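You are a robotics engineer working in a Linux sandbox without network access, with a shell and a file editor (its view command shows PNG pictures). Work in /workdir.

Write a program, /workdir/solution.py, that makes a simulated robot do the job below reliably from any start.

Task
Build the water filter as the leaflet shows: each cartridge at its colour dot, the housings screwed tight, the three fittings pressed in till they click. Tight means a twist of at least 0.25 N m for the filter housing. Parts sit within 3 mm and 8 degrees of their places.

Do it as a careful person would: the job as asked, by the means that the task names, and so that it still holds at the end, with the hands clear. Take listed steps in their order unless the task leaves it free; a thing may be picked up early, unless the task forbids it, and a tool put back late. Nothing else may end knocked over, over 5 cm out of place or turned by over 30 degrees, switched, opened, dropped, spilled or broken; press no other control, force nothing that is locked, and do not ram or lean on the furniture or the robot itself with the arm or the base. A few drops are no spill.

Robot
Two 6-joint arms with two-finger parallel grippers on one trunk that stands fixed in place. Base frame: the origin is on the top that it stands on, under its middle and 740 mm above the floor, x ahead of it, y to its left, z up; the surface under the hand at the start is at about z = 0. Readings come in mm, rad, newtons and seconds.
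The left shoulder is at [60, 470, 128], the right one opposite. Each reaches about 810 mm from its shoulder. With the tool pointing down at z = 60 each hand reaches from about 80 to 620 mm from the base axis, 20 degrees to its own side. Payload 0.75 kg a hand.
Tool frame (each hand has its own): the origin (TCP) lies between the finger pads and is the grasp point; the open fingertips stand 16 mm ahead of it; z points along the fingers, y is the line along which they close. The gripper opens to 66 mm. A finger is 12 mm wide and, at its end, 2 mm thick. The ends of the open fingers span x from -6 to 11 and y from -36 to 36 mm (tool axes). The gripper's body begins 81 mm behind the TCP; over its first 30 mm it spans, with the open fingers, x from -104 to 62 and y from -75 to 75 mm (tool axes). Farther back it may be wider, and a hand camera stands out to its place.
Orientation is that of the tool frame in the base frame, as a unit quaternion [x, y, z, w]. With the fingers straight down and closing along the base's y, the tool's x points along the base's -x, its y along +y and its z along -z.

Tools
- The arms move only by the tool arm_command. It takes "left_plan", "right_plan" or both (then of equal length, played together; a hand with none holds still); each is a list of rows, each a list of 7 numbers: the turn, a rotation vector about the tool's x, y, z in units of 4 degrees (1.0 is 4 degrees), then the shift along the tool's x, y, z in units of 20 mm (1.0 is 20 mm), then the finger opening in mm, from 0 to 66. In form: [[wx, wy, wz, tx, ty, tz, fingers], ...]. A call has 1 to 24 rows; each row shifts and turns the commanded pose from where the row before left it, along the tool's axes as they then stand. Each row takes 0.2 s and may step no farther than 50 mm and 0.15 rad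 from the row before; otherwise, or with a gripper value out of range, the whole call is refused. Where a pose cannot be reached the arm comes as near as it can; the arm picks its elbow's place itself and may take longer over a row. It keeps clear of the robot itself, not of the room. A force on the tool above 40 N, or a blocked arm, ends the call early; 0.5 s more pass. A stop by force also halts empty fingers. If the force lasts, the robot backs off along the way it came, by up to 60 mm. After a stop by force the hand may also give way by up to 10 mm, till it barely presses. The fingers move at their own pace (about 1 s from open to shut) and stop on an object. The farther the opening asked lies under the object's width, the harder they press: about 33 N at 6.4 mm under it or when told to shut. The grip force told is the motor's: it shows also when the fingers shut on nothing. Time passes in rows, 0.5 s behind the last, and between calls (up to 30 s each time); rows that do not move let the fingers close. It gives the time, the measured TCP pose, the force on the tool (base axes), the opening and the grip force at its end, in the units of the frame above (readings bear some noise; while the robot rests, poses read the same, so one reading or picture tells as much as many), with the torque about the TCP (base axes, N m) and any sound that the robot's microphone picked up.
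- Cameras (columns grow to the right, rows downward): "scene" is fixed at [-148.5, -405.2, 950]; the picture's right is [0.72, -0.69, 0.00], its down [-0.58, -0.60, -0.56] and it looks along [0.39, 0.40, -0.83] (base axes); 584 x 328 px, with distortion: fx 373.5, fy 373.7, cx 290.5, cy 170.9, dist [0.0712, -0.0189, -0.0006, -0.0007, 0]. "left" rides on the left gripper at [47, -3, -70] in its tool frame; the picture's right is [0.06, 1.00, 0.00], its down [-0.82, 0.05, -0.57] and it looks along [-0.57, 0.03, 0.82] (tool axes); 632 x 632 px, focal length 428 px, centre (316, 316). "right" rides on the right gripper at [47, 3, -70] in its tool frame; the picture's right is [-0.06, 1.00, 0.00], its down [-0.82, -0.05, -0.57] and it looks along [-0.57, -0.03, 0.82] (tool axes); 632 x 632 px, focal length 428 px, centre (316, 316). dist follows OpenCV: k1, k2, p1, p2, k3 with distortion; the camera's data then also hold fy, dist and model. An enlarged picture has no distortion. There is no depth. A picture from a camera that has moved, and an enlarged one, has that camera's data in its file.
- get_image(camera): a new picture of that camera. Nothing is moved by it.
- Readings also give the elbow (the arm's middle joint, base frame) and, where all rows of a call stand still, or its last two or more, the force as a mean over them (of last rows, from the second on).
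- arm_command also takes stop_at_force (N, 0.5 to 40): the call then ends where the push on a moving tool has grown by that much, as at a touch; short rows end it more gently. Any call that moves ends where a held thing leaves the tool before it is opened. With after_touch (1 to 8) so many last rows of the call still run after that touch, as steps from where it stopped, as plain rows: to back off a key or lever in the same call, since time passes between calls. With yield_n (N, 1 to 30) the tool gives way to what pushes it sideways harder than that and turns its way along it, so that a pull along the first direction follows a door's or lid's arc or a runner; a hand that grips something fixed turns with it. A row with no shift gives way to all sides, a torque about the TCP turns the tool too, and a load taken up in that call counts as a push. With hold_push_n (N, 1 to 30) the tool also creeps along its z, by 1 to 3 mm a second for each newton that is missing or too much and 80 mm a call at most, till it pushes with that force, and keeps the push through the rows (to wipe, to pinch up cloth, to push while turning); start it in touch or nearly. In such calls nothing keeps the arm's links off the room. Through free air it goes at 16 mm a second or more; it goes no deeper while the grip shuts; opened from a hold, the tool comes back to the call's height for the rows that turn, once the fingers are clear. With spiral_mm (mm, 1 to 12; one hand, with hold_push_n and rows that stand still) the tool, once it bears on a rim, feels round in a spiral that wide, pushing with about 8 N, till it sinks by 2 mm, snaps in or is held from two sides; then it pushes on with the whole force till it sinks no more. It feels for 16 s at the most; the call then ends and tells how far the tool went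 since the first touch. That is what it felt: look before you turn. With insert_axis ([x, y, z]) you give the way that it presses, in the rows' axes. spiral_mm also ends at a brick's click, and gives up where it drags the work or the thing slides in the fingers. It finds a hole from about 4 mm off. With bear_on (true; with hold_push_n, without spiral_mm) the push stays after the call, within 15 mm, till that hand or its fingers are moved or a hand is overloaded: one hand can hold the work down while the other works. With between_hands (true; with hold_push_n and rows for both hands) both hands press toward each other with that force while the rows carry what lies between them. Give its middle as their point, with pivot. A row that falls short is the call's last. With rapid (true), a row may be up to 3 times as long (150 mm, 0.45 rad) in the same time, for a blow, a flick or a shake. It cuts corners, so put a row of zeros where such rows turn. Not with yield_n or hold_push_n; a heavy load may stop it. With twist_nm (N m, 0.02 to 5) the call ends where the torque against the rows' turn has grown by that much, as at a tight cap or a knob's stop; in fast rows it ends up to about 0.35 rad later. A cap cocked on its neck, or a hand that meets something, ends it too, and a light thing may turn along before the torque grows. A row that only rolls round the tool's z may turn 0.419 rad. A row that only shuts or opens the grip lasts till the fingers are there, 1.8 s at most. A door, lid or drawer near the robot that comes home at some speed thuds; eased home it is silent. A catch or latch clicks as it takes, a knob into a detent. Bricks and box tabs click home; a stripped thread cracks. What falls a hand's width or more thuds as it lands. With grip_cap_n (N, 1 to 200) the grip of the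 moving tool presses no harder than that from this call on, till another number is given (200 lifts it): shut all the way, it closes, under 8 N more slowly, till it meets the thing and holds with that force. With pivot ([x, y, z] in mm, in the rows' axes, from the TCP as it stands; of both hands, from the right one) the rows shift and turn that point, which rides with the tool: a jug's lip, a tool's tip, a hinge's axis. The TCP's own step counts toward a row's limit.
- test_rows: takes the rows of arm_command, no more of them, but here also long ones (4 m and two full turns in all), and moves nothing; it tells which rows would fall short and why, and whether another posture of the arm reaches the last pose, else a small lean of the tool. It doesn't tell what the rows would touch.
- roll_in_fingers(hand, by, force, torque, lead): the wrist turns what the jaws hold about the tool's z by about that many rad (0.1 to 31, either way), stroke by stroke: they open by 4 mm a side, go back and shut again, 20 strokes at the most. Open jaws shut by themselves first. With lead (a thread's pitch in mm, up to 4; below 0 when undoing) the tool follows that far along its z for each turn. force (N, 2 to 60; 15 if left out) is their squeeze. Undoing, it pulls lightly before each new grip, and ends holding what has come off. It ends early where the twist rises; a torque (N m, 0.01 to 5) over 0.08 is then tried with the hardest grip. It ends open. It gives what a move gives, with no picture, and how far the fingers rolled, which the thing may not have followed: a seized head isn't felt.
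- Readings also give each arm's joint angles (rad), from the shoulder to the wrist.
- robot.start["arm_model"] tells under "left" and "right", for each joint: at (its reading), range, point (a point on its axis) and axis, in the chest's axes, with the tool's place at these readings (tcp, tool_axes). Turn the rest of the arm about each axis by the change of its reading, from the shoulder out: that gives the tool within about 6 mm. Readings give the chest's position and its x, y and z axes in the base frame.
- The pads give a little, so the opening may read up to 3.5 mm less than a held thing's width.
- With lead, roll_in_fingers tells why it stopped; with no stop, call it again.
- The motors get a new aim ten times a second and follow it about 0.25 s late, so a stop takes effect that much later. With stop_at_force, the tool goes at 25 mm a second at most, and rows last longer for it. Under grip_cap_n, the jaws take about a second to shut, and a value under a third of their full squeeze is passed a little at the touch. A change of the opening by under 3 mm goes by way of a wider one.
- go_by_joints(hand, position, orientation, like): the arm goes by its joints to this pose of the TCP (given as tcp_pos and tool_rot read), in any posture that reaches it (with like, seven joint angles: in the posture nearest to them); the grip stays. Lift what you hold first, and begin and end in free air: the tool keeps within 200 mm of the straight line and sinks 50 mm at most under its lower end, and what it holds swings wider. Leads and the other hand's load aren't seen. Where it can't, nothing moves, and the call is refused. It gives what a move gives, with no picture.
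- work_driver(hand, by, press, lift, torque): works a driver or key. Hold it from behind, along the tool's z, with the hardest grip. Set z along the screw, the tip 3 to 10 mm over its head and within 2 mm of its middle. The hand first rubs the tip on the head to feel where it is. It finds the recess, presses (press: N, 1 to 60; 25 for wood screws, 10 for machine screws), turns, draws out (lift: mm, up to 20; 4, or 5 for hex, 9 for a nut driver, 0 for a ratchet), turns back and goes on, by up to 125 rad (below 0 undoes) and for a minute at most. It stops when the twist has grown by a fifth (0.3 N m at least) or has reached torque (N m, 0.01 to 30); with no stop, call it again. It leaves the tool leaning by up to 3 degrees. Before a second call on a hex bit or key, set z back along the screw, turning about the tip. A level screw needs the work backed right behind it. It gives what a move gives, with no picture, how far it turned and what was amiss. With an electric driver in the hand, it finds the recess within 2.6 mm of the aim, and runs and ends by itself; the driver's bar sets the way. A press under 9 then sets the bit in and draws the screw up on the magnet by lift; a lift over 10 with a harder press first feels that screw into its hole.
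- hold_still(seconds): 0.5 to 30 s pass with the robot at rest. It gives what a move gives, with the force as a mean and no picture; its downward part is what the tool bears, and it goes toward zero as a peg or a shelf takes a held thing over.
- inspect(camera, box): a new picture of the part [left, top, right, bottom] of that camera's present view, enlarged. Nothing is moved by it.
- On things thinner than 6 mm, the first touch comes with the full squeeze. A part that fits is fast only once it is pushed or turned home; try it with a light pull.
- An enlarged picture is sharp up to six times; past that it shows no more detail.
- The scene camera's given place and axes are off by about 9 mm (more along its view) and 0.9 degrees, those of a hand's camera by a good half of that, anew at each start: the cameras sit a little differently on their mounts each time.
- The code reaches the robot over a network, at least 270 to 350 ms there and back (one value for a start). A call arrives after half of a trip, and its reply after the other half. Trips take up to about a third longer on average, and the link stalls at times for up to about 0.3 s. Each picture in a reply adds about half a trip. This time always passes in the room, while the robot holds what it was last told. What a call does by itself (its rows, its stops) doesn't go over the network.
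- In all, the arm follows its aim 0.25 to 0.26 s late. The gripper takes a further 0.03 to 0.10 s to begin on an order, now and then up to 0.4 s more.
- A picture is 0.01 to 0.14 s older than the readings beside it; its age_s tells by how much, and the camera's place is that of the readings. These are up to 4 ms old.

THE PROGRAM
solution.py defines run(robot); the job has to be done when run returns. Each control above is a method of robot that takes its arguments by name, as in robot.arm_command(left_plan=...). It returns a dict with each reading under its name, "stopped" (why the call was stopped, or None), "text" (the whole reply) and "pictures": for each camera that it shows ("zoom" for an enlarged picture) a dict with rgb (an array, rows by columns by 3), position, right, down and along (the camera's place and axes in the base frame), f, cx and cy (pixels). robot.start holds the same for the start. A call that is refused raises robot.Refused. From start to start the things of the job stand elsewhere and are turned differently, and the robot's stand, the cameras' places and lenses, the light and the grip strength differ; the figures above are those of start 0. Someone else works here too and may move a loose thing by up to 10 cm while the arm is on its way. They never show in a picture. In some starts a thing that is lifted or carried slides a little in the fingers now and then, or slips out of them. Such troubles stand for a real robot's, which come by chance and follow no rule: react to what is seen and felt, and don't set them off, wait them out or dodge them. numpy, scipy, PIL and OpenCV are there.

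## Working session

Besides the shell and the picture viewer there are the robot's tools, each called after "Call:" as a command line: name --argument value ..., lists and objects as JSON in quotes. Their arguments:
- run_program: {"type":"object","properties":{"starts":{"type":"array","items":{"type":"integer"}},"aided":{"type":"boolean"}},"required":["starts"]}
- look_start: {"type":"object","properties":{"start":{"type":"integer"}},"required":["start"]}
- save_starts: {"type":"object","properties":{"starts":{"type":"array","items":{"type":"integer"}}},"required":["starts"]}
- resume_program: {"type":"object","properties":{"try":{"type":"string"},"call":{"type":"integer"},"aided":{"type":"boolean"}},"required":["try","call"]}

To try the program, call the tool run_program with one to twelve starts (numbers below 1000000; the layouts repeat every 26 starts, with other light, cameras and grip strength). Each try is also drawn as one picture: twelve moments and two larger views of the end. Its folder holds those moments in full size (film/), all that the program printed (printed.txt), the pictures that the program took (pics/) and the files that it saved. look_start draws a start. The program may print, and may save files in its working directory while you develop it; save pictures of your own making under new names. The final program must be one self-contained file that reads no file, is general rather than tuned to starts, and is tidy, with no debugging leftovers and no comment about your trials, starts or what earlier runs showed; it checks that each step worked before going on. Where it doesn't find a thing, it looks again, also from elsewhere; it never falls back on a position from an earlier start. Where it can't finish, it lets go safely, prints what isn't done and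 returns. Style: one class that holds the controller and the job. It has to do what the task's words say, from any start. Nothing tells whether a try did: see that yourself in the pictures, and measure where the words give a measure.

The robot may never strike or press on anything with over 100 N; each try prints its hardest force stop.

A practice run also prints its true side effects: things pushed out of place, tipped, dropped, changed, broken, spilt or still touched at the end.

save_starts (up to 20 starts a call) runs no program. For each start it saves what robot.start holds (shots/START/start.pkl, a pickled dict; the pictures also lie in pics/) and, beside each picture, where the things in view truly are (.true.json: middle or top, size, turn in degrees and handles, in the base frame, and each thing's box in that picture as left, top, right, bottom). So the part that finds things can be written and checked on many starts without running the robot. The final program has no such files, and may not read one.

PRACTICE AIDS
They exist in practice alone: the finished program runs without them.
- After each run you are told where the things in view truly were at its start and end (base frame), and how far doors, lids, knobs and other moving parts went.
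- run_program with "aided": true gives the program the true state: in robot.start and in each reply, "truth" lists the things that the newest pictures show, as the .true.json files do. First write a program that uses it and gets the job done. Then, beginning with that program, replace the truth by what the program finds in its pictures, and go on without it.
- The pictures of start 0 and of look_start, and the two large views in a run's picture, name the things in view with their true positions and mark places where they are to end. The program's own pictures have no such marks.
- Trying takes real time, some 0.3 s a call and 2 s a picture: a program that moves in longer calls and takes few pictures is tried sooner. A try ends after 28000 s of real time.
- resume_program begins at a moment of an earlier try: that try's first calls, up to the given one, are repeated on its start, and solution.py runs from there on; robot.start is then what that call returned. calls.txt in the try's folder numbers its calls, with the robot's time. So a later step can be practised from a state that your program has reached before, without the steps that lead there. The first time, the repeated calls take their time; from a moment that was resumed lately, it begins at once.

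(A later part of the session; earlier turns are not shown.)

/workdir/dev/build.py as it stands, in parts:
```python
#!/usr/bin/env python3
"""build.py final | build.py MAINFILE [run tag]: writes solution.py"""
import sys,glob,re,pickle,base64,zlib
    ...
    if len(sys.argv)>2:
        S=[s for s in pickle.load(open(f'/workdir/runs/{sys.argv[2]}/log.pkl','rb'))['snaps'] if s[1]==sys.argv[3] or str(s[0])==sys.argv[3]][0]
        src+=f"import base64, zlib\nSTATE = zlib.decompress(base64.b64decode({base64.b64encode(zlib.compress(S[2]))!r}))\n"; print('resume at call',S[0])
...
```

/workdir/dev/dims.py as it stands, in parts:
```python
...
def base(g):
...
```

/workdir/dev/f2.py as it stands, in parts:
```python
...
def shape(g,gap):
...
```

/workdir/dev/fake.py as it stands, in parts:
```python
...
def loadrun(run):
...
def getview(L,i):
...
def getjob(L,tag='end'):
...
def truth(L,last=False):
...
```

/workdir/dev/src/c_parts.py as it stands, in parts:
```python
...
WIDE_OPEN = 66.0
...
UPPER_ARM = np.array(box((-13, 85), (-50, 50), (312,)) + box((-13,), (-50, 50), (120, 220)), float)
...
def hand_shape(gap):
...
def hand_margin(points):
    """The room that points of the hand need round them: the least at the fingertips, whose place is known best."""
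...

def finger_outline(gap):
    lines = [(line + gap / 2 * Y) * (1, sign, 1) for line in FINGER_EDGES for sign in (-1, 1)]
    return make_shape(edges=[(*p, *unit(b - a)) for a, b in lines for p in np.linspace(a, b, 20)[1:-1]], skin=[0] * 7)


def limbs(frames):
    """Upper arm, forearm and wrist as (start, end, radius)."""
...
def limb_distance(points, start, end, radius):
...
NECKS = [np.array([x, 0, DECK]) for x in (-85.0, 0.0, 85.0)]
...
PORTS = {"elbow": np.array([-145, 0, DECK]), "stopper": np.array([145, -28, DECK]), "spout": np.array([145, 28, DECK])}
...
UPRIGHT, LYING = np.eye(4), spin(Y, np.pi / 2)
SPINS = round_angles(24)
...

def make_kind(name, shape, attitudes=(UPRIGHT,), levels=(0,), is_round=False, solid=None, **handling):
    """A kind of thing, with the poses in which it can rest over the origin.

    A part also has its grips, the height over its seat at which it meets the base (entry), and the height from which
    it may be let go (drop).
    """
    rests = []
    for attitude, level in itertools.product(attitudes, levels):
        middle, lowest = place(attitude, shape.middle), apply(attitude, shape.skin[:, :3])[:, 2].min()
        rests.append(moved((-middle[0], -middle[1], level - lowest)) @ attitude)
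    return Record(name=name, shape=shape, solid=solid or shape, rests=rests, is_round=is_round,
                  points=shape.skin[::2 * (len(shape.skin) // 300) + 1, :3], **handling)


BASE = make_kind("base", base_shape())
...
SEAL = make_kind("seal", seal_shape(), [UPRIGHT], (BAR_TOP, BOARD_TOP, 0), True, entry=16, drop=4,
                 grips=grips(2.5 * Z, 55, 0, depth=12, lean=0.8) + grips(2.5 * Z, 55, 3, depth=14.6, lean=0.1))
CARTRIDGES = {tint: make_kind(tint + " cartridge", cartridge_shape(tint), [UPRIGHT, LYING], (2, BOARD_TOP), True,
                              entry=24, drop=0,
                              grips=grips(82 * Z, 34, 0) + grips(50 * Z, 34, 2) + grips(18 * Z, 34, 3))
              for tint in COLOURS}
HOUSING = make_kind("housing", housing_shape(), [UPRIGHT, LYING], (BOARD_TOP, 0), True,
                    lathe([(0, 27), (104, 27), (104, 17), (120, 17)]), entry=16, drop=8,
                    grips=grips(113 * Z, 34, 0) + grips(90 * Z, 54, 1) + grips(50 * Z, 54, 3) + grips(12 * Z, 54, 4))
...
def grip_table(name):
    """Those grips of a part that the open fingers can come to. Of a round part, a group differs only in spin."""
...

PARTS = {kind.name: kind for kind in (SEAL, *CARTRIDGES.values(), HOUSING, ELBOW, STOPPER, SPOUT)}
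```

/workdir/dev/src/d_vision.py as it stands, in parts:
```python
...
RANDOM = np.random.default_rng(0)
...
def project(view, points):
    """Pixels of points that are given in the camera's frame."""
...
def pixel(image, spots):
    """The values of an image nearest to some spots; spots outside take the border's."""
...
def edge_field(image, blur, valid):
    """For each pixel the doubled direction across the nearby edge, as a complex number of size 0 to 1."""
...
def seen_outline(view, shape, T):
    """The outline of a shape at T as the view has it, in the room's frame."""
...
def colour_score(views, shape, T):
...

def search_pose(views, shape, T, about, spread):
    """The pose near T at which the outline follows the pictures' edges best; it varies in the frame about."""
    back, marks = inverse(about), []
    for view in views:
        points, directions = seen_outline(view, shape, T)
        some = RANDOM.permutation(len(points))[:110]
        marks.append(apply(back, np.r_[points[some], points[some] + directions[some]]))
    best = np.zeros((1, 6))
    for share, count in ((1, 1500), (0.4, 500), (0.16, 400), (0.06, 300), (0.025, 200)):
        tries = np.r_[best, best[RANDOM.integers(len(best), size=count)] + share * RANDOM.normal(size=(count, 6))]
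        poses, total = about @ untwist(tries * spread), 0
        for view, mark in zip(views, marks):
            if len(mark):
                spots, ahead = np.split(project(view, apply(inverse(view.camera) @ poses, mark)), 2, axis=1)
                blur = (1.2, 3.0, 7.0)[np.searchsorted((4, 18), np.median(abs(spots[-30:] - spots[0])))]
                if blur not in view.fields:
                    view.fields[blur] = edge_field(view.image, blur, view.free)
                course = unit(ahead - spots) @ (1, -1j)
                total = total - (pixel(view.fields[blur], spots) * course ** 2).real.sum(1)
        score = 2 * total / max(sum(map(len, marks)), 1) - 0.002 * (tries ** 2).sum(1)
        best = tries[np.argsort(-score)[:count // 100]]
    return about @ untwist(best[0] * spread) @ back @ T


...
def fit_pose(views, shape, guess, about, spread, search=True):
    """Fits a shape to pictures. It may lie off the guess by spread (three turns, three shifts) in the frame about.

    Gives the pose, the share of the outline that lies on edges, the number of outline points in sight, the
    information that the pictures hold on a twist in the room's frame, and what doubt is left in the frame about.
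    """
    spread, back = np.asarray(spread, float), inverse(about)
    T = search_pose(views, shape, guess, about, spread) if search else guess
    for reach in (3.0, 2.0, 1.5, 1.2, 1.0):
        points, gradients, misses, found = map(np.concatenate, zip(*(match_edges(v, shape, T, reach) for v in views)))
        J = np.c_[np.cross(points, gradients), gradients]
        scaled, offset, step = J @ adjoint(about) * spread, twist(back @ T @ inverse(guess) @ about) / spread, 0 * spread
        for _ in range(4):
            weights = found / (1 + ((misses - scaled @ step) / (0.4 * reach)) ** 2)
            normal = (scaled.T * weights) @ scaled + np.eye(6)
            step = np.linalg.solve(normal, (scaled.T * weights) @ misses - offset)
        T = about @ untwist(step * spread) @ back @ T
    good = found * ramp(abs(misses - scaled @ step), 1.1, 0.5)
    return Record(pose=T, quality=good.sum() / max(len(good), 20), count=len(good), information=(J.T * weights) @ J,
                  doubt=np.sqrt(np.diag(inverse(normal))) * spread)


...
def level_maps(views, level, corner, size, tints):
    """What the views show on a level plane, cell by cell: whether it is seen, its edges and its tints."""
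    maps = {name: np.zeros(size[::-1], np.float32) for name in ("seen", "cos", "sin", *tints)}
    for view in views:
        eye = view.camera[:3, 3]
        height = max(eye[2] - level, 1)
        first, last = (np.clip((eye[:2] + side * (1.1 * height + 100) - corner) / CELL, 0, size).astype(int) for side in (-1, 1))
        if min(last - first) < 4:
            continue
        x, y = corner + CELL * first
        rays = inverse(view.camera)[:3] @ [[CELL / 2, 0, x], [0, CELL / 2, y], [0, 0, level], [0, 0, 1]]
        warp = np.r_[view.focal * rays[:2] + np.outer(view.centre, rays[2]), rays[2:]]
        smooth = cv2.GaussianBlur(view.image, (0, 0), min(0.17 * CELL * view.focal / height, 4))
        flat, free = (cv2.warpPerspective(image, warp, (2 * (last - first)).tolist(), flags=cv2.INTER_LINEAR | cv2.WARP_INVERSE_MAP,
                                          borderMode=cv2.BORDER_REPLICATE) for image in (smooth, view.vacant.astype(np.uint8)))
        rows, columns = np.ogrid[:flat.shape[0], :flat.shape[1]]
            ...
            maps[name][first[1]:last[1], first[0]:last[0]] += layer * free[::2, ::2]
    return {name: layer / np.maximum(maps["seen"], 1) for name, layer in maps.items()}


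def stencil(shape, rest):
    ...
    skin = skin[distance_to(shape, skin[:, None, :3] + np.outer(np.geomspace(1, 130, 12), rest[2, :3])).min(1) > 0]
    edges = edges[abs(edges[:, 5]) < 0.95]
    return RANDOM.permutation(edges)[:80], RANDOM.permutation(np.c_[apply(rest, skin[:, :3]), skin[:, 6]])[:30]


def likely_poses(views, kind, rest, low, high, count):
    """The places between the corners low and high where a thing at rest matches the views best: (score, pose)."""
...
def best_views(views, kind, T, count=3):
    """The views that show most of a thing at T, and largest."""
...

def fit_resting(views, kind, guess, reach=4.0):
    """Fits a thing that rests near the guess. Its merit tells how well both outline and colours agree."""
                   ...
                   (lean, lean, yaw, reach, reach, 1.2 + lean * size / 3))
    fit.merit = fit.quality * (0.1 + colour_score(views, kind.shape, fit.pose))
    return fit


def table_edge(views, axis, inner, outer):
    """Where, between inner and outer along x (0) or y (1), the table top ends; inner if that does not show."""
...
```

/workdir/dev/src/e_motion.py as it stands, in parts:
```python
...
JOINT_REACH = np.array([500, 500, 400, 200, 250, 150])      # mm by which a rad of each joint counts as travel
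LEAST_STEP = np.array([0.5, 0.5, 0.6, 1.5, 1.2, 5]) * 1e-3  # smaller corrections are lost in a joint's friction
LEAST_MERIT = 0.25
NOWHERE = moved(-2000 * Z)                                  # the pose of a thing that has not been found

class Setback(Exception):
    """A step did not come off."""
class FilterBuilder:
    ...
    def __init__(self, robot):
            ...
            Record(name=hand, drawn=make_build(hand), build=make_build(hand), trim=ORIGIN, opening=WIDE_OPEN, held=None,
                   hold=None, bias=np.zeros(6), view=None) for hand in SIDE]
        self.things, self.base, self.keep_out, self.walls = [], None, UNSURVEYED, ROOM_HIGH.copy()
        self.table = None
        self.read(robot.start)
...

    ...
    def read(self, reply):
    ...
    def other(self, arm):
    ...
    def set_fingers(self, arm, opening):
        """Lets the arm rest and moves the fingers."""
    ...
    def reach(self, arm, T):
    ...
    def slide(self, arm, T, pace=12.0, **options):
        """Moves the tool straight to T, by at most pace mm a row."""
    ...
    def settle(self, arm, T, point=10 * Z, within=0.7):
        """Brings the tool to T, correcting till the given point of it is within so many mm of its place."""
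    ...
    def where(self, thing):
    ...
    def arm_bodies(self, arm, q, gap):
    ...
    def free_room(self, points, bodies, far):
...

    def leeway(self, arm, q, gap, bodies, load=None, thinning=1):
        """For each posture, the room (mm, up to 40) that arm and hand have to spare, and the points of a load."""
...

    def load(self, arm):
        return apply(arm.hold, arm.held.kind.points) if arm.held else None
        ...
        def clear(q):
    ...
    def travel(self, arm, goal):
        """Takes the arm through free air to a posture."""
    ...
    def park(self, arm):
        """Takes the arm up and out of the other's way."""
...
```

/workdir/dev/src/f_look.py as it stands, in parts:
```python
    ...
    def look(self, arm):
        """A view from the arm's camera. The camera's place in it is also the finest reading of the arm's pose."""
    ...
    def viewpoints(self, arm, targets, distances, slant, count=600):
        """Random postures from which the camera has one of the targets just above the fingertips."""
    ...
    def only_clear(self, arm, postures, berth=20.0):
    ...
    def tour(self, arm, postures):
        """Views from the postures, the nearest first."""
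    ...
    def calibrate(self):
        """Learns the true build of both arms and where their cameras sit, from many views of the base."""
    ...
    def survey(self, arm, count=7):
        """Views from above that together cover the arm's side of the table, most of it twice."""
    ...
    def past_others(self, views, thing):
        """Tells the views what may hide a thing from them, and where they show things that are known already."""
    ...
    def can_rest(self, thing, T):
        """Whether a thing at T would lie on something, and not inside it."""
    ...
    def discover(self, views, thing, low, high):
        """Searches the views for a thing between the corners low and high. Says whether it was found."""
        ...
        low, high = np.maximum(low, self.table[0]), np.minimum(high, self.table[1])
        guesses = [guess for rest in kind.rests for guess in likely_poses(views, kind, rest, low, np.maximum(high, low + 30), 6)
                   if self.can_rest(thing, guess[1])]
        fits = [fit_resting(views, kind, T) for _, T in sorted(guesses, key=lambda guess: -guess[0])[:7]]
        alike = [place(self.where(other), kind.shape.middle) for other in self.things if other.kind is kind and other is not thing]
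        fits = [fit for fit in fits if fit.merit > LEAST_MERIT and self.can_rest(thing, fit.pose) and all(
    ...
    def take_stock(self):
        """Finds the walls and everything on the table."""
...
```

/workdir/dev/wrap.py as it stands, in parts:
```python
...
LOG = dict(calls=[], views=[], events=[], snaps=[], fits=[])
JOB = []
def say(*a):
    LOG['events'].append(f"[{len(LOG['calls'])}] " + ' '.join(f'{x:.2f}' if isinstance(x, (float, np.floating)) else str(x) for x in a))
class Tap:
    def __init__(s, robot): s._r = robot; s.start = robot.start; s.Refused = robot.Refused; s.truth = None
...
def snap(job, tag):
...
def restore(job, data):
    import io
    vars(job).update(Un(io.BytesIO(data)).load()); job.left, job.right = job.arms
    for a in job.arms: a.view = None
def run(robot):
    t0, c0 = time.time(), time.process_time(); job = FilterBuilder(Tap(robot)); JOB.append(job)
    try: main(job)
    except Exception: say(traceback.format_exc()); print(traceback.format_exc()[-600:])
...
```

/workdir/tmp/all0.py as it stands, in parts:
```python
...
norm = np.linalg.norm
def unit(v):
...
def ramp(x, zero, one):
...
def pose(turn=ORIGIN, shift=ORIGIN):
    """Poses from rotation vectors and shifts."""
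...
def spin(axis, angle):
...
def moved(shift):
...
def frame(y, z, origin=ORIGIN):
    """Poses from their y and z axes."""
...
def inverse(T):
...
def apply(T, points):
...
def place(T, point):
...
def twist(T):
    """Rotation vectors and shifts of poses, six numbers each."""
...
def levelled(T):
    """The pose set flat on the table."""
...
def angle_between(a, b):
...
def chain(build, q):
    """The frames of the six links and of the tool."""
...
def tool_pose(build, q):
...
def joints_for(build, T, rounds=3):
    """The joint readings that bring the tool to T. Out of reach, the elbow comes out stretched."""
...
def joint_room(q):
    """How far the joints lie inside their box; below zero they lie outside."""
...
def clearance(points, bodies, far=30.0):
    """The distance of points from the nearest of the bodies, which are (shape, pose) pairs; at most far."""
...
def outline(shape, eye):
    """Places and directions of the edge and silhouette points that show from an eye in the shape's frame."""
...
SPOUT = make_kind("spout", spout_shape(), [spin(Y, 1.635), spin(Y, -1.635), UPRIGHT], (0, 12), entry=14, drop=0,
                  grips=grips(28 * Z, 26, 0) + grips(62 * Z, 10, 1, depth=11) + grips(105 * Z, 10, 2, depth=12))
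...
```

```bash
cd /workdir/dev; python - <<'E'
p='src/d_vision.py'; s=open(p).read()
s=s.replace('''                if blur not in view.fields:
                    view.fields[blur] = edge_field(view.image, blur, view.free)
                course = unit(ahead - spots) @ (1, -1j)
                total = total - (pixel(view.fields[blur], spots) * course ** 2).real.sum(1)
''','''                total = total + agreement(view, spots, ahead, blur).sum(1)
''')
s=s.replace('''def search_pose(''','''def agreement(view, spots, ahead, blur):
    """How well the picture's edges at some spots run toward the spots ahead of them, from -1 to 1."""
    if blur not in view.fields:
        view.fields[blur] = edge_field(view.image, blur, view.free)
    return -(pixel(view.fields[blur], spots) * (unit(ahead - spots) @ (1, -1j)) ** 2).real


def course_score(views, shape, T):
    """How well the pictures' edges run along the outline. Unlike their places, this holds for shiny things too."""
    scores = []
    for view in views:
        points, directions = seen_outline(view, shape, T)
        spots = project(view, apply(inverse(view.camera), np.array([points, points + directions])))
        scores += list(agreement(view, *spots, 1.2))
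    return sum(scores) / max(len(scores), 20)


def search_pose(''')
open(p,'w').write(s)
E
cat > s7.py <<'E'
from fake import *
def test(s):
    L=loadrun(f'012_start{s}'); n=len(L['views']); V=[getview(L,i) for i in range(n-14,n)]; tr=truth(L)
    job=getjob(pickle.load(open(f'/workdir/tmp/stock{s}.pkl','rb')),'stock'); th=[t for t in job.things if t.kind is SPOUT][0]
    T0=np.array([t['centre'] for t in tr if 'spout' in t['name']])[0]
    job.past_others(V,th)
    G=sorted([g+(i,) for i,rest in enumerate(SPOUT.rests) for g in likely_poses(V,SPOUT,rest,*job.table,6) if job.can_rest(th,g[1])],key=lambda g:-g[0])[:7]
    o=str(s)
    for sc,T,i in G:
        f=fit_resting(V,SPOUT,T); B=best_views(V,SPOUT,T)
        o+=f" | {'OK ' if norm(place(f.pose,SPOUT.shape.middle)-T0)<14 else ''}r{i} {sc*100:.0f} q{f.quality*100:.0f} c{course_score(B,SPOUT.shape,f.pose)*100:.0f} t{colour_score(B,SPOUT.shape,f.pose)*100:.0f}{'' if job.can_rest(th,f.pose) else ' NR'}"
    return o
from multiprocessing import Pool
cv2.setNumThreads(1)
print(*Pool(2).map(test,[int(a) for a in sys.argv[1:]] or (2,8,11,12,13,17,24,25)),sep='\n')
E
export OMP_NUM_THREADS=1; time python s7.py
```

```text
2 | r4 79 q17 c21 t84 | r5 76 q19 c35 t100 | OK r1 76 q34 c67 t96 | r5 76 q25 c37 t100 | r4 73 q17 c38 t100 | r4 72 q28 c41 t100 NR | r5 72 q17 c29 t57
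8 | r5 79 q15 c17 t100 | r5 77 q15 c24 t92 | r5 77 q8 c16 t63 | r4 73 q17 c16 t84 | OK r2 71 q50 c65 t98 | r4 70 q14 c25 t94 | r0 69 q33 c49 t81
11 | r4 81 q3 c3 t53 | r4 77 q14 c31 t100 NR | r5 77 q3 c-9 t51 | r4 77 q29 c40 t98 | r3 75 q20 c39 t93 | r4 72 q9 c14 t65 | r4 68 q17 c17 t88
12 | r4 72 q25 c37 t88 | r4 72 q14 c26 t44 | r4 72 q19 c24 t100 | r5 71 q15 c28 t36 NR | r5 71 q18 c16 t100 | r0 70 q16 c27 t84 | r4 70 q16 c22 t100
13 | r4 77 q12 c14 t95 | r4 64 q15 c26 t100 | r4 62 q17 c15 t98 | r4 60 q8 c22 t92 | r1 60 q11 c19 t100 | r4 59 q29 c49 t100 | r2 59 q18 c40 t93
17 | r4 83 q13 c16 t90 | r5 80 q14 c17 t94 | r4 67 q12 c22 t98 | r5 65 q14 c20 t92 | r5 65 q10 c24 t66 | r4 65 q16 c26 t96 | r5 64 q13 c24 t79
24 | OK r0 85 q44 c72 t85 | r4 74 q20 c25 t71 | r5 72 q16 c20 t87 | r5 71 q15 c26 t76 | r5 70 q17 c18 t83 | r5 67 q14 c16 t67 | r5 66 q21 c38 t36
25 | r4 79 q26 c46 t55 | OK r0 76 q58 c61 t91 | r5 75 q23 c34 t99 | r4 73 q20 c12 t96 | r5 73 q20 c28 t100 | r4 71 q16 c26 t72 | r5 70 q20 c24 t88
real	0m45.529s
user	1m26.228s
sys	0m2.949s
```

```bash
cd /workdir/dev; python - <<'E'
p='src/d_vision.py'; s=open(p).read()
s=s.replace("def course_score(views, shape, T):","def course_score(views, shape, T, blur):").replace("agreement(view, *spots, 1.2)","agreement(view, *spots, blur)")
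s=s.replace('''    return {name: layer / np.maximum(maps["seen"], 1) for name, layer in maps.items()}''','''    return {name: np.minimum(layer, 1) if name == "seen" else layer / (maps["seen"] + 0.3) for name, layer in maps.items()}''')
s=s.replace('''    edges = edges[abs(edges[:, 5]) < 0.95]
    return RANDOM.permutation(edges)[:80],''','''    edges = edges[abs(edges[:, 5]) < 0.95]
    headings = np.round(np.arctan2(edges[:, 4], edges[:, 3]) * 4 / np.pi).astype(int) % 4
    rare_first = np.argsort(RANDOM.random(len(edges)) * np.bincount(headings)[headings] ** 0.6)
    return edges[rare_first[:80]],''')
s=s.replace('''    fit.merit = fit.quality * (0.1 + colour_score(views, kind.shape, fit.pose))
''','''    fit.merit = ((fit.quality + course_score(views, kind.shape, fit.pose, 1.2)) / 2
                 * (0.1 + colour_score(views, kind.shape, fit.pose)))
''')
s=s.replace('''def fit_resting(''','''def promise(views, kind, T):
    """A quick measure of how well a thing near T agrees with the views."""
    views = best_views(views, kind, T)
    return course_score(views, kind.shape, T, 3.0) * (0.1 + colour_score(views, kind.shape, T))


def fit_resting(''')
open(p,'w').write(s)
p='src/f_look.py'; s=open(p).read()
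s=s.replace('''        guesses = [guess for rest in kind.rests for guess in likely_poses(views, kind, rest, low, np.maximum(high, low + 30), 6)
                   if self.can_rest(thing, guess[1])]
        fits = [fit_resting(views, kind, T) for _, T in sorted(guesses, key=lambda guess: -guess[0])[:7]]
''','''        guesses = [T for rest in kind.rests for _, T in likely_poses(views, kind, rest, low, np.maximum(high, low + 30), 7)
                   if self.can_rest(thing, T)]
        fits = [fit_resting(views, kind, T) for T in sorted(guesses, key=lambda T: -promise(views, kind, T))[:5]]
''')
open(p,'w').write(s)
s=open('s7.py').read()
s=s.replace("[g+(i,) for","[(promise(V,SPOUT,g[1]),g[1],i) for").replace("[:7]","[:4]").replace("f.pose)*100:.0f} t","f.pose,1.2)*100:.0f} t").replace("*job.table,6","*job.table,7"); open('s7.py','w').write(s)
E
export OMP_NUM_THREADS=1; time python s7.py
```

```text
2 | OK r1 64 q31 c67 t96 | r3 38 q17 c43 t81 | r1 38 q14 c37 t94 | r1 36 q15 c26 t98 NR
8 | OK r2 48 q38 c62 t96 | OK r3 42 q27 c53 t88 | r3 35 q19 c20 t97 | r1 33 q18 c34 t98
11 | OK r5 52 q73 c70 t91 | OK r4 51 q73 c70 t91 | r1 28 q17 c36 t85 NR | r1 27 q14 c25 t83
12 | OK r2 47 q61 c65 t93 | r1 39 q28 c48 t90 | r3 35 q15 c22 t86 | r1 33 q19 c23 t85
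13 | r3 47 q15 c45 t100 | r0 40 q19 c40 t97 | r1 36 q13 c22 t100 NR | r0 35 q14 c31 t96
17 | OK r0 48 q29 c48 t90 | r1 33 q13 c30 t96 | r2 29 q15 c32 t91 | r5 27 q13 c19 t96
24 | r0 63 q35 c72 t61 | r0 62 q46 c80 t72 | OK r0 60 q45 c72 t86 | r2 36 q18 c33 t81
25 | OK r0 54 q43 c61 t89 | OK r1 40 q58 c61 t91 | r0 37 q28 c40 t93 | r0 33 q20 c37 t76
real	0m48.494s
user	1m31.059s
sys	0m2.480s
```

```bash
cd /workdir/dev; python - <<'E'
p='src/d_vision.py'; s=open(p).read()
s=s.replace('''            normal = (scaled.T * weights) @ scaled + np.eye(6)
            step = np.linalg.solve(normal, (scaled.T * weights) @ misses - offset)
''','''            weighted = scaled.T * weights * min(1, 40 * len(views) / max(weights.sum(), 1))    # edges err together
            step = np.linalg.solve(weighted @ scaled + np.eye(6), weighted @ misses - offset)
''')
s=s.replace(''', information=(J.T * weights) @ J,
                  doubt=np.sqrt(np.diag(inverse(normal))) * spread)''',''', information=(J.T * weights) @ J)''')
s=s.replace('''the number of outline points in sight, the
    information that the pictures hold on a twist in the room's frame, and what doubt is left in the frame about.''','''the number of outline points in sight, and the
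    information that the pictures hold on a twist in the room's frame.''')
a=s.index("def fit_resting("); b=s.index("def table_edge")
s=s[:a]+'''def fit_thing(views, kind, guess, about, spread):
    """As fit_pose; the fit's merit tells how well both outline and colours agree."""
    fit = fit_pose(views, kind.shape, guess, about, spread)
    fit.merit = ((fit.quality + course_score(views, kind.shape, fit.pose, 1.2)) / 2
                 * (0.1 + colour_score(views, kind.shape, fit.pose)))
    keep(views, kind, guess, fit)
    return fit


def fit_resting(views, kind, guess, reach=4.0):
    """Fits a thing that rests within about reach mm of the guess."""
    size, lean = norm(kind.shape.high - kind.shape.low), 0.025 * reach if kind is SPOUT else 0.006
    yaw = 0.001 if kind.is_round and abs(guess[2, 2]) > 0.9 else min(3 * reach / size, 0.3)
    return fit_thing(best_views(views, kind, guess), kind, guess, moved(place(guess, kind.shape.middle)),
                     (lean, lean, yaw, reach, reach, 1 + lean * size / 3))


'''+s[b:]
open(p,'w').write(s)

p='src/e_motion.py'; s=open(p).read()
a=s.index("    def leeway("); b=s.index("    def load(")
s=s[:a]+'''    def rooms(self, arm, q, gap, bodies, load=None, thinning=1, far=46.5):
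        """For each posture the room (mm) at points of arm, hand and load, and the room that each point needs."""
        frames = chain(arm.build, np.atleast_2d(q))
        hand = hand_shape(round(gap)).skin[::thinning, :3]
        points, (upper, fore, wrist) = apply(frames[-1], hand), limbs(frames)
        parts = [(self.free_room(points, bodies, far), hand_margin(hand)), (limb_distance(points[:, ::2], *upper), 8),
                 (3 * limb_distance(points[:, ::2], *fore), 1), (self.free_room(apply(frames[1], UPPER_ARM), (), far), 6)]
        for start, end, radius in (fore, wrist):
            parts.append((self.free_room(start + (end - start) * np.linspace(0, 1, 9)[:, None], bodies, radius + far) - radius, 6))
        if load is not None:
            parts.append((self.free_room(apply(frames[-1], load), bodies, far), 1))
        return np.hstack([room for room, _ in parts]), np.hstack([np.broadcast_to(need, room.shape[1]) for room, need in parts])

    def leeway(self, *args):
        """For each posture the least room (mm, up to 40) that there is to spare."""
        return np.subtract(*self.rooms(*args)).min(1)

'''+s[b:]
s=s.replace("LEAST_MERIT = 0.25\n","LEAST_MERIT = 0.3\nSTAND_OFF = moved(-40 * Z)                                  # from a grip, back to where the last look is taken\n")
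open(p,'w').write(s)

p='src/c_parts.py'; s=open(p).read()
s=s.replace('''def finger_outline(''','''def opening_for(width):
    return min(width + 11, WIDE_OPEN)


def finger_outline(''').replace("depth=12, lean=0.8","depth=11, lean=0.8")
s=s.replace('''PARTS = {''','''def partners(table, choice, tool, width):
    """Those of some grips in a table with which one hand can take a part from the other's grip."""
    choice = choice[table.tools[choice, :3, 2] @ tool[:3, 2] < 0.3]
    for back in (0, 12, 30):
        for other_width in set(table.widths[choice]):
            some = choice[table.widths[choice] == other_width]
            seen = inverse(tool) @ table.tools[some]
            for T, shut, opened in ((seen, width, other_width), (inverse(seen), other_width, width)):
                hand = np.concatenate([hand_shape(gap).skin[k::3, :3] for k, gap in enumerate((opening_for(opened), opened)[:2 - bool(back)])])
                room = clearance(apply(T, hand - back * Z), [(hand_shape(shut), UPRIGHT)], 15.0)
                choice = np.setdiff1d(choice, some[(room < 1.5 + 1.5 * hand_margin(hand)).any(1)])
    return choice


PARTS = {''')
open(p,'w').write(s)

p='src/f_look.py'; s=open(p).read()
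s+='''
    def views_of(self, arm, thing, count, distances, slant=0.7):
        """Views of where a thing is thought to be, from different sides."""
        points = apply(self.where(thing), RANDOM.permutation(thing.kind.points)[:12])
        choice = self.only_clear(arm, self.viewpoints(arm, points.mean(0), distances, slant, 3000)[:250])
        eyes = (tool_pose(arm.build, choice) @ arm.build.mount)[:, :3, 3]
        rays = np.linspace(points, eyes[:, None], 40)[3:-4]
        worth = 3 * (clearance(rays, self.bodies(arm, [thing], False), 5.0) > 3).all(0).mean(1)
        worth = worth - norm((choice - arm.q) * JOINT_REACH, axis=1) / 1500 - norm(eyes - points.mean(0), axis=1) / 300
        chosen = []
        for _ in range(min(count, len(choice))):
            chosen.append(np.argmax(worth))
            worth -= 1.5 * ramp(angle_between(eyes - points.mean(0), eyes[chosen[-1]] - points.mean(0)), 0.7, 0)
            worth -= norm((choice - choice[chosen[-1]]) * JOINT_REACH, axis=1) / 1000
        if not chosen and distances[1] < 500:
            return self.views_of(arm, thing, count, np.add(distances, 80), slant + 0.15)
        if not chosen:
            raise Setback(f"there is no place to look at the {thing.kind.name} from")
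        return self.past_others(list(self.tour(arm, choice[chosen])), thing)

    def nearer(self, thing):
        """The arm on a thing's side of the table; the other is parked."""
        arm = self.left if self.where(thing)[1, 3] > 0 else self.right
        self.park(self.other(arm))
        return arm

    def confirm(self, thing):
        """Looks closely at where a loose thing is thought to be. Says whether it is there or near."""
        views, middle = self.views_of(self.nearer(thing), thing, 2, (160, 260)), place(thing.pose, thing.kind.shape.middle)
        fit = fit_resting(views, thing.kind, thing.pose)
        if fit.merit < 1.5 * LEAST_MERIT and self.discover(views, thing, middle[:2] - 60, middle[:2] + 60):
            fit = max(fit, fit_resting(views, thing.kind, thing.pose), key=lambda fit: fit.merit)
        thing.pose = fit.pose
        return fit.merit > 1.25 * LEAST_MERIT

    def locate(self, thing):
        """Finds a loose thing: where it was, else round there, else anywhere on the table."""
        if thing.pose is not NOWHERE:
            if self.confirm(thing):
                return
            views, spot = self.views_of(self.nearer(thing), thing, 3, (340, 450), 0.5), thing.pose[:2, 3]
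            if self.discover(views, thing, spot - 200, spot + 200) and self.confirm(thing):
                return
        for _ in range(2):
            views, thing.not_at = self.survey(self.left) + self.survey(self.right), []
            while len(thing.not_at) < 3 and self.discover(views, thing, *self.table):
                if self.confirm(thing):
                    thing.not_at = []
                    return
                thing.not_at.append(place(thing.pose, thing.kind.shape.middle))
        thing.pose = NOWHERE
        raise Setback(f"the {thing.kind.name} is nowhere to be seen")

    def see_hold(self, arm, views):
        """Finds how the held part sits in the fingers."""
        tool, views = self.tool(arm), self.past_others(views, arm.held)
        fits = []
        for wider in (1, 2.5, 2.5):
            fits.append(fit_thing(views, arm.held.kind, tool @ arm.hold, tool @ moved(10 * Z),
                                  np.multiply((0.04, 0.1, 0.04, 2.5, 0.4, 2.5), wider)))
            if fits[-1].merit > 1.5 * LEAST_MERIT:
                break
        fit = max(fits, key=lambda fit: fit.merit)
        if fit.merit > LEAST_MERIT:
            say('hold', twist(inverse(tool) @ fit.pose @ inverse(arm.hold)) * [57, 57, 57, 1, 1, 1])
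            arm.hold = inverse(tool) @ fit.pose

    def see_base(self, views, spot):
        """Finds the base anew round one of its spots, as it stands loose."""
        guess, views = levelled(self.base.pose), self.past_others(views, self.base)
        for wider in (1, 3):
            fit = fit_thing(views, BASE, guess, guess @ moved(spot), (0.003, 0.003, 0.02 * wider, 3 * wider, 3 * wider, 1))
            if fit.merit > LEAST_MERIT:
                say('base', place(fit.pose, spot) - place(self.base.pose, spot))
                self.base.pose = fit.pose
                return
        raise Setback("the base is not where it was")
'''
open(p,'w').write(s)

open('src/g_plan.py','w').write('''
    # ---- choosing grips

    def rate(self, arm, tools, widths, shifts, thing):
        """The cost of each tool pose for gripping a thing that is moved by the shifts; infinite where it won't do."""
        ways = [tools, tools @ moved(-14 * Z), tools @ STAND_OFF, *(moved(shift) @ tools for shift in shifts)]
        q, bodies = joints_for(arm.build, np.array(ways), 2), self.bodies(but=[thing])
        inside = np.where(np.ptp(q, axis=0).max(-1) < 1.2, joint_room(q).min(0), -1)
        comfort = np.where(inside > 0, 4.0, 0)
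        for width, postures in itertools.product(set(widths), q):
            some = np.flatnonzero((widths == width) & (comfort > 1))
            room, need = self.rooms(arm, postures[some], opening_for(width), bodies, far=26.0)
            comfort[some] = np.minimum(comfort[some], (room / need).min(1))
        lean = angle_between(tools[:, :3, 2], -Z)
        costs = 2 * ramp(inside, 0.25, 0) + 5 * ramp(comfort, 4, 1) ** 2 + 1.5 * lean ** 2
        return np.where(comfort > 1, costs + self.whim * RANDOM.random(len(costs)), np.inf)

    def way_out(self, thing):
        """The shifts by which a thing comes free: straight up, or first out from under what hangs over it."""
        points, bodies = apply(thing.pose, thing.kind.points), self.bodies(but=[thing])
        least = min(clearance(points + 4 * Z, bodies).min(), 3) - 0.5
        for length in (0, 30, 70, 120, 170):
            ways = [np.array([4 * Z, 4 * Z + aside, 45 * Z + aside]) for aside in length * spin(Z, SPINS[:24 if length else 1])[:, :3, 0]]
            rooms = np.array([clearance(points + np.linspace(way[:2], way[1:], 25).reshape(-1, 1, 3), bodies).min(1) for way in ways])
            if (rooms.min(1) > least).any():
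                return ways[np.argmax(np.where(rooms.min(1) > least, rooms.mean(1), -np.inf))][0 if length else 2:]
        return np.array([45 * Z])

    def seating_costs(self, arm, thing, seat, tools, widths):
        return self.rate(arm, self.base.pose @ moved(thing.kind.drop * Z) @ seat @ tools, widths,
                         [(thing.kind.entry + 25) * Z], thing)

    def ending_costs(self, arm, thing, seat):
        """For each grip in the part's table, the cost of seating it with that grip."""
        table = grip_table(thing.kind.name)
        least = np.full(table.groups.max() + 1, np.inf)
        np.minimum.at(least, table.groups, self.seating_costs(arm, thing, seat, table.tools, table.widths))
        return least[table.groups] + table.costs

    def meeting(self, thing, grips):
        """A pose in which both arms can hold a part, each with its (arm, tool, width); None if there is none."""
        poses = pose(Rotation.random(2500, random_state=RANDOM).as_rotvec(), RANDOM.uniform((170, -130, 170), (430, 130, 340), (2500, 3)))
        poses = poses @ moved(-thing.kind.shape.middle)
        postures = [joints_for(arm.build, np.array([poses @ tool, poses @ tool @ STAND_OFF]), 2) for arm, tool, _ in grips]
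        inside = joint_room(np.concatenate(postures)).min(0)
        costs = poses[:, 2, 3] / 200 + 2 * ramp(inside, 0.4, 0) + sum(abs(q[0, :, 3:]).sum(1) for q in postures) / 4
        for i in [i for i in np.argsort(costs) if inside[i] > 0.1][:60]:
            if all(self.leeway(arm, q[:, i], opening_for(width), self.bodies(but=[thing])
                               + self.arm_bodies(self.other(arm), others[0, i], width)[1:],
                               apply(inverse(tool), thing.kind.points), 3).min() > 20
                   for (arm, tool, width), q, others in zip(grips, postures, postures[::-1])):
                return poses[i]
        return None

    def passing(self, thing, grip, costs):
        """The best way to pass a part on from a grip, given the other hand's costs: (cost, index, pose) or None."""
        table, (arm, tool, width) = grip_table(thing.kind.name), grip
        choice = partners(table, np.flatnonzero(costs < np.inf), tool, width)
        costs = costs + 1.5 * (1 + table.tools[:, :3, 2] @ tool[:3, 2])
        for i in sorted(choice, key=lambda i: costs[i])[:8]:
            T = self.meeting(thing, [grip, (self.other(arm), table.tools[i], table.widths[i])])
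            if T is not None:
                return costs[i], i, T
        return None

    def passing_twice(self, thing, grip, costs):
        """As passing, but such that the first hand can take the part back with a grip of finite cost."""
        table = grip_table(thing.kind.name)
        between, choice = np.full(len(costs), np.inf), partners(table, np.arange(len(costs)), *grip[1:])
        for i in np.argsort(costs + RANDOM.random(len(costs)))[:5]:
            some = partners(table, choice, table.tools[i], table.widths[i])
            between[some] = np.minimum(between[some], costs[i] + table.costs[some] + table.tools[some, :3, 2] @ table.tools[i, :3, 2])
        return self.passing(thing, grip, between)

    def first_grip(self, thing, endings, shifts):
        """The arm and the grip with which to pick a part up, so that it is seated with the fewest changes of hand."""
        table = grip_table(thing.kind.name)
        picks = np.array([self.rate(arm, thing.pose @ table.tools, table.widths, shifts, thing) + table.costs for arm in self.arms])
        totals = picks + [endings[arm.name] for arm in self.arms]
        order = [divmod(k, picks.shape[1]) for k in np.argsort(picks + 2 * RANDOM.random(picks.shape), axis=None)[:14] if picks.flat[k] < np.inf]
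        say('grips', (picks < np.inf).sum(1), [(e < np.inf).sum() for e in endings.values()], (totals < np.inf).sum(1), totals.min())
        for changes, (k, i) in itertools.product((1, 2), order):
            arm = self.arms[k]
            last = endings[self.other(arm).name if changes == 1 else arm.name]
            if picks[k, i] + 10 * changes + last.min() < totals.min() - 3:
                way = (self.passing if changes == 1 else self.passing_twice)(thing, (arm, table.tools[i], table.widths[i]), last)
                totals[k, i] = min(totals[k, i], picks[k, i] + 10 * changes + (way[0] if way else np.inf))
        if totals.min() == np.inf:
            raise Setback(f"there is no way to grip the {thing.kind.name}")
        k, i = divmod(totals.argmin(), totals.shape[1])
        say('pick', self.arms[k].name, table.widths[i], 'cost', picks[k, i], totals.min(), 'lean', np.degrees(angle_between((thing.pose @ table.tools[i])[:3, 2], -Z)), shifts[-1])
        return self.arms[k], i
''')
open('src/h_act.py','w').write('''
    # ---- handling

    def grip(self, arm, thing, tool, width):
        """From the stand-off, shuts the fingers on a thing."""
        T = self.where(thing) @ tool
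        self.settle(arm, T @ moved(-22 * Z), within=1.5)
        self.slide(arm, T, 6, free=False)
        if norm(place(inverse(T) @ self.tool(arm), 10 * Z) - 10 * Z) > 1.5:
            self.slide(arm, T, 6, free=False)
        say('at grip', twist(inverse(T) @ self.tool(arm)) * [57, 57, 57, 1, 1, 1])
        self.set_fingers(arm, 0)
        say('gap', arm.gap, 'of', width)
        if not width - 4.5 < arm.gap < width + 2:
            self.let_go(arm, opening_for(max(width, arm.gap)))
            raise Setback(f"the fingers missed the {thing.kind.name}")

    def let_go(self, arm, opening=None):
        """Opens the fingers and draws them back."""
        if arm.held:
            arm.held.pose, arm.held = self.where(arm.held), None
        self.set_fingers(arm, opening or opening_for(arm.width))
        self.slide(arm, self.tool(arm) @ STAND_OFF, 8)

    def check_grip(self, arm):
        if arm.gap < arm.width - 5:
            say('lost', arm.gap, arm.width)
            thing, T = arm.held, self.where(arm.held)
            thing.pose, arm.held = moved(place(T, thing.kind.shape.middle) * (1, 1, 0)) @ thing.kind.rests[0], None
            raise Setback(f"the {thing.kind.name} has slipped out of the fingers")

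    def pick_up(self, thing, endings):
        shifts, table = self.way_out(thing), grip_table(thing.kind.name)
        arm, i = self.first_grip(thing, endings, shifts)
        self.park(self.other(arm))
        self.set_fingers(arm, opening_for(table.widths[i]))
        self.travel(arm, self.reach(arm, thing.pose @ table.tools[i] @ STAND_OFF))
        fit = fit_resting(self.past_others([self.look(arm)], thing), thing.kind, thing.pose, 2)
        if fit.merit < LEAST_MERIT:
            raise Setback(f"the {thing.kind.name} is not where it was")
        thing.pose = fit.pose
        self.grip(arm, thing, table.tools[i], table.widths[i])
        arm.held, arm.hold, arm.width, start = thing, inverse(table.tools[i]), table.widths[i], self.tool(arm)
        for shift in shifts:
            self.slide(arm, moved(shift) @ start, 8, free=False)
        self.check_grip(arm)

    def hand_over(self, giver, index, T):
        """Passes the held part, at the pose T, into the other hand."""
        taker, thing = self.other(giver), giver.held
        tool, width = grip_table(thing.kind.name).tools[index], grip_table(thing.kind.name).widths[index]
        self.park(taker)
        self.set_fingers(taker, opening_for(width))
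        self.travel(giver, self.reach(giver, T @ inverse(giver.hold)))
        self.check_grip(giver)
        self.see_hold(giver, [self.look(giver)])
        self.travel(taker, self.reach(taker, self.where(thing) @ tool @ STAND_OFF))
        self.check_grip(giver)
        self.see_hold(giver, [self.look(taker)])
        self.grip(taker, thing, tool, width)
        taker.held, taker.hold, taker.width, giver.held = thing, inverse(tool), width, None
        self.let_go(giver)
        self.check_grip(taker)

    def carrying(self, arm, seat, height):
        """The tool pose that has the held part so high over its seat."""
        return self.base.pose @ moved(height * Z) @ seat @ inverse(arm.hold)

    def offset(self, arm, seat):
        """Where the held part is from its seat, in the base's axes."""
        return (inverse(self.base.pose) @ self.where(arm.held) - seat)[:3, 3]

    def sight_seat(self, arm, seat):
        self.check_grip(arm)
        view = self.look(arm)
        self.see_hold(arm, [view])
        self.see_base([view], seat[:3, 3])
        say('offset', self.offset(arm, seat))

    def lower(self, arm, seat, height):
        """Lowers the held part toward a height over its seat. Gives the height that it came to."""
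        self.slide(arm, self.carrying(arm, seat, height), 3, free=False, rest=2)
        say('lowered to', height, self.offset(arm, seat), arm.force)
        return self.offset(arm, seat)[2]

    def enter(self, arm, seat):
        """Brings the held part over its seat and a little way onto its neck, spigot or port."""
        entry = arm.held.kind.entry
        self.park(self.other(arm))
        self.travel(arm, self.reach(arm, self.carrying(arm, seat, entry + 25)))
        snap(self, 'hover')
        self.sight_seat(arm, seat)
        for attempt in range(7):
            aside = moved(min(attempt // 2, 2) * 0.7 * spin(Z, 2.4 * attempt)[:3, 0]) @ seat
            self.settle(arm, self.carrying(arm, aside, entry + 4), arm.hold[:3, 3], 1.5)
            self.sight_seat(arm, seat)
            self.settle(arm, self.carrying(arm, aside, entry + 2.5), arm.hold[:3, 3], 1.0)
            if self.lower(arm, aside, entry - 8) < entry - 5:
                return
        raise Setback(f"the {arm.held.kind.name} does not go in")
''')
s=open('wrap.py').read()
s=s.replace("class Tap:","""def keep(views, kind, guess, fit):
    by = [f.name for f in traceback.extract_stack()[-5:-2]]
    if 'discover' in by: return
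    LOG['fits'].append(dict(views=[getattr(v, 'index', -1) for v in views], kind=kind.name, guess=guess, pose=fit.pose, merit=fit.merit, by=by, call=len(LOG['calls'])))
    m = place(fit.pose, kind.shape.middle); tr = getattr(JOB[0].robot, 'truth', None) if JOB else None
    tr = [np.array(t['centre']) - m for t in tr or [] if t['name'].endswith(kind.name.split()[-1])]
    say(f"fit#{len(LOG['fits']) - 1}", kind.name, f'm{fit.merit:.2f} q{fit.quality:.2f} n{fit.count}', (m - place(guess, kind.shape.middle)).round(1), 'true-' + str(min(tr, key=norm).round(1)) if tr else '')
class Tap:""")
s=s.replace("    for a in job.arms: a.view = None\n","""    for a in job.arms:
        a.view = None
        for k, v in vars(fresh).items(): vars(a).setdefault(k, v)
""").replace("    vars(job).update(Un","    fresh = job.left; vars(job).update(Un")
open('wrap.py','w').write(s)
s=open('src/e_motion.py').read().replace("self.table = None","self.table, self.whim = None, 0.0").replace("hold=None,","hold=None, width=0,"); open('src/e_motion.py','w').write(s)
s=open('build.py').read().replace("open(f'/workdir/runs/{sys.argv[2]}/log.pkl','rb')","open(sys.argv[2] if '.pkl' in sys.argv[2] else f'/workdir/runs/{sys.argv[2]}/log.pkl','rb')"); open('build.py','w').write(s)
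E
cat > m3.py <<'E'
def fetch(job,thing,seat):
    job.locate(thing)
    endings={a.name:job.ending_costs(a,thing,seat) for a in job.arms}
    job.pick_up(thing,endings); arm=[a for a in job.arms if a.held][0]
    seats=seat@spin(Z,SPINS); c=job.seating_costs(arm,thing,seats,inverse(arm.hold),np.full(24,arm.width)); seat=seats[c.argmin()]; say('seat cost',c.min())
    job.enter(arm,seat); return arm,seat
def main(job):
    job.calibrate(); job.take_stock(); snap(job,'stock')
    for thing,neck in zip([t for t in job.things if t.kind is SEAL],NECKS):
        arm,seat=fetch(job,thing,moved(neck)); job.lower(arm,seat,4); job.let_go(arm); thing.seat=seat
    snap(job,'seals')
    for k,neck in zip(CARTRIDGES.values(),NECKS):
        thing=[t for t in job.things if t.kind is k][0]
        arm,seat=fetch(job,thing,moved(neck)); job.lower(arm,seat,8); job.lower(arm,seat,-3); job.let_go(arm); thing.seat=seat
    snap(job,'cartridges')
    thing=[t for t in job.things if t.kind is HOUSING][0]
    arm,seat=fetch(job,thing,moved(NECKS[1]))
E
python - <<'E'
p='src/h_act.py'; s=open(p).read()
s=s.replace('''        self.travel(arm, self.reach(arm, self.carrying(arm, seat, entry + 25)))
        snap(self, 'hover')
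        self.sight_seat(arm, seat)
''','''        self.travel(arm, self.reach(arm, self.carrying(arm, seat, hover + 20)))
        snap(self, 'hover')
        self.sight_seat(arm, seat)
        self.settle(arm, self.carrying(arm, seat, hover + 4), arm.hold[:3, 3], 1.5)
''').replace("entry = arm.held.kind.entry\n","hover, entry = arm.held.kind.hover, arm.held.kind.entry\n")
open(p,'w').write(s)
p='src/g_plan.py'; s=open(p).read().replace("(thing.kind.entry + 25)","(thing.kind.hover + 20)"); open(p,'w').write(s)
p='src/c_parts.py'; s=open(p).read()
s=s.replace("solid=None, **handling):","solid=None, grips=(), entry=0, hover=0, drop=0):").replace(", **handling)",", grips=grips, entry=entry, hover=hover or entry, drop=drop)").replace("entry=16, drop=8,","entry=16, hover=100, drop=8,").replace(" drop=0,\n","\n")
s=s.replace('''    A part also has its grips, the height over its seat at which it meets the base (entry), and the height from which
    it may be let go (drop).''','''    A part also has its grips and three heights over its seat: where it is clear of everything (hover), where it
    meets the base (entry), and where it may be let go (drop).''')
open(p,'w').write(s)
E
python build.py m3.py; cat > s8.py <<'E'
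from fake import *
for s in (2,25):
    job=getjob(pickle.load(open(f'/workdir/tmp/stock{s}.pkl','rb')),'stock'); LOG['events'].clear()
    todo=[(SEAL,n) for n in NECKS]+list(zip(CARTRIDGES.values(),NECKS))+[(HOUSING,n+5*Z) for n in NECKS]+[(PARTS[n],p) for n,p in PORTS.items()]
    for k,p in todo:
        th=[t for t in job.things if t.kind is k and t.seat is None][0]; t0=time.time()
        E={a.name:job.ending_costs(a,th,moved(p)) for a in job.arms}; t1=time.time(); sh=job.way_out(th)
        try: job.first_grip(th,E,sh)
        except Setback as e: say(e)
        th.seat=moved(p); print(k.name[:4],f'{t1-t0:.0f}s {time.time()-t1:.0f}s',*[e[4:] for e in LOG['events'][-2:]])
E
python s8.py
```

```text
1545 lines
seal 0s 0s grips [80  0] [192, 144] [80  0] 0.00 pick left 55 cost 0.00 0.00 lean 0.17 [ 0.  0. 45.]
seal 0s 0s grips [98  0] [192, 192] [98  0] 0.00 pick left 55 cost 0.00 0.00 lean 0.04 [ 0.  0. 45.]
seal 0s 0s grips [69  0] [192, 192] [69  0] 0.00 pick left 55 cost 0.00 0.00 lean 0.09 [ 0.  0. 45.]
oran 2s 0s grips [180   0] [696, 552] [180   0] 0.00 pick left 34 cost 0.00 0.00 lean 0.24 [ 0.  0. 45.]
blac 2s 0s grips [260   0] [696, 648] [260   0] 0.00 pick left 34 cost 0.00 0.00 lean 0.52 [ 0.  0. 45.]
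gree 2s 1s grips [289   0] [648, 696] [266   0] 0.20 pick left 34 cost 0.10 0.20 lean 14.78 [ 0.  0. 45.]
hous 3s 1s grips [ 35 318] [768, 456] [35 85] 3.30 pick right 34 cost 1.66 3.30 lean 60.27 [ 0.  0. 45.]
hous 1s 1s grips [  0 448] [744, 600] [  0 298] 2.82 pick right 54 cost 1.40 2.82 lean 29.75 [ 0.  0. 45.]
hous 1s 1s grips [ 27 495] [408, 720] [ 20 451] 0.20 pick right 34 cost 0.10 0.20 lean 14.75 [ 0.  0. 45.]
elbo 2s 0s grips [0 9] [74, 4] [0 0] inf pick right 14 cost 2.91 16.06 lean 15.05 [ 0.  0. 45.]
stop 1s 0s grips [  1 108] [48, 192] [ 1 88] 0.82 pick right 18 cost 0.41 0.82 lean 29.96 [ 0.  0. 45.]
spou 2s 0s grips [ 0 33] [14, 85] [0 0] inf pick right 26 cost 0.36 15.06 lean 27.97 [ 0.  0. 45.]
seal 0s 0s grips [104   0] [96, 192] [42  0] 1.21 pick left 55 cost 0.41 1.21 lean 29.94 [ 0.  0. 45.]
seal 0s 0s grips [103   0] [144, 144] [68  0] 0.20 pick left 55 cost 0.10 0.20 lean 14.90 [ 0.  0. 45.]
seal 0s 0s grips [106   0] [192, 96] [106   0] 0.00 pick left 55 cost 0.00 0.00 lean 0.14 [ 0.  0. 45.]
oran 1s 0s grips [278   0] [552, 696] [152   0] 0.89 pick left 34 cost 0.41 0.89 lean 29.97 [ 0.  0. 45.]
blac 1s 0s grips [266   0] [648, 624] [220   0] 0.23 pick left 34 cost 0.10 0.23 lean 14.78 [ 0.  0. 45.]
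gree 1s 0s grips [185   1] [696, 360] [185   1] 0.82 pick left 34 cost 0.40 0.82 lean 29.75 [ 0.  0. 45.]
hous 1s 1s grips [  0 443] [480, 696] [  0 377] 0.57 pick right 34 cost 0.10 0.57 lean 14.72 [ 0.  0. 45.]
hous 0s 1s grips [  0 415] [552, 480] [  0 193] 2.82 pick right 54 cost 1.41 2.82 lean 29.94 [ 0.  0. 45.]
hous 1s 1s grips [  0 407] [696, 144] [ 0 32] 5.34 pick right 34 cost 1.64 5.34 lean 59.97 [ 0.  0. 45.]
elbo 0s 0s grips [ 0 10] [1, 47] [0 0] inf pick right 14 cost 2.36 22.54 lean 0.04 [ 0.  0. 45.]
stop 0s 0s grips [ 51 133] [168, 0] [51  0] 0.82 pick left 18 cost 0.41 0.82 lean 29.98 [ 0.  0. 45.]
spou 1s 0s grips [ 0 27] [212, 14] [0 0] inf pick right 26 cost 0.07 11.92 lean 12.02 [ 0.  0. 45.]
```

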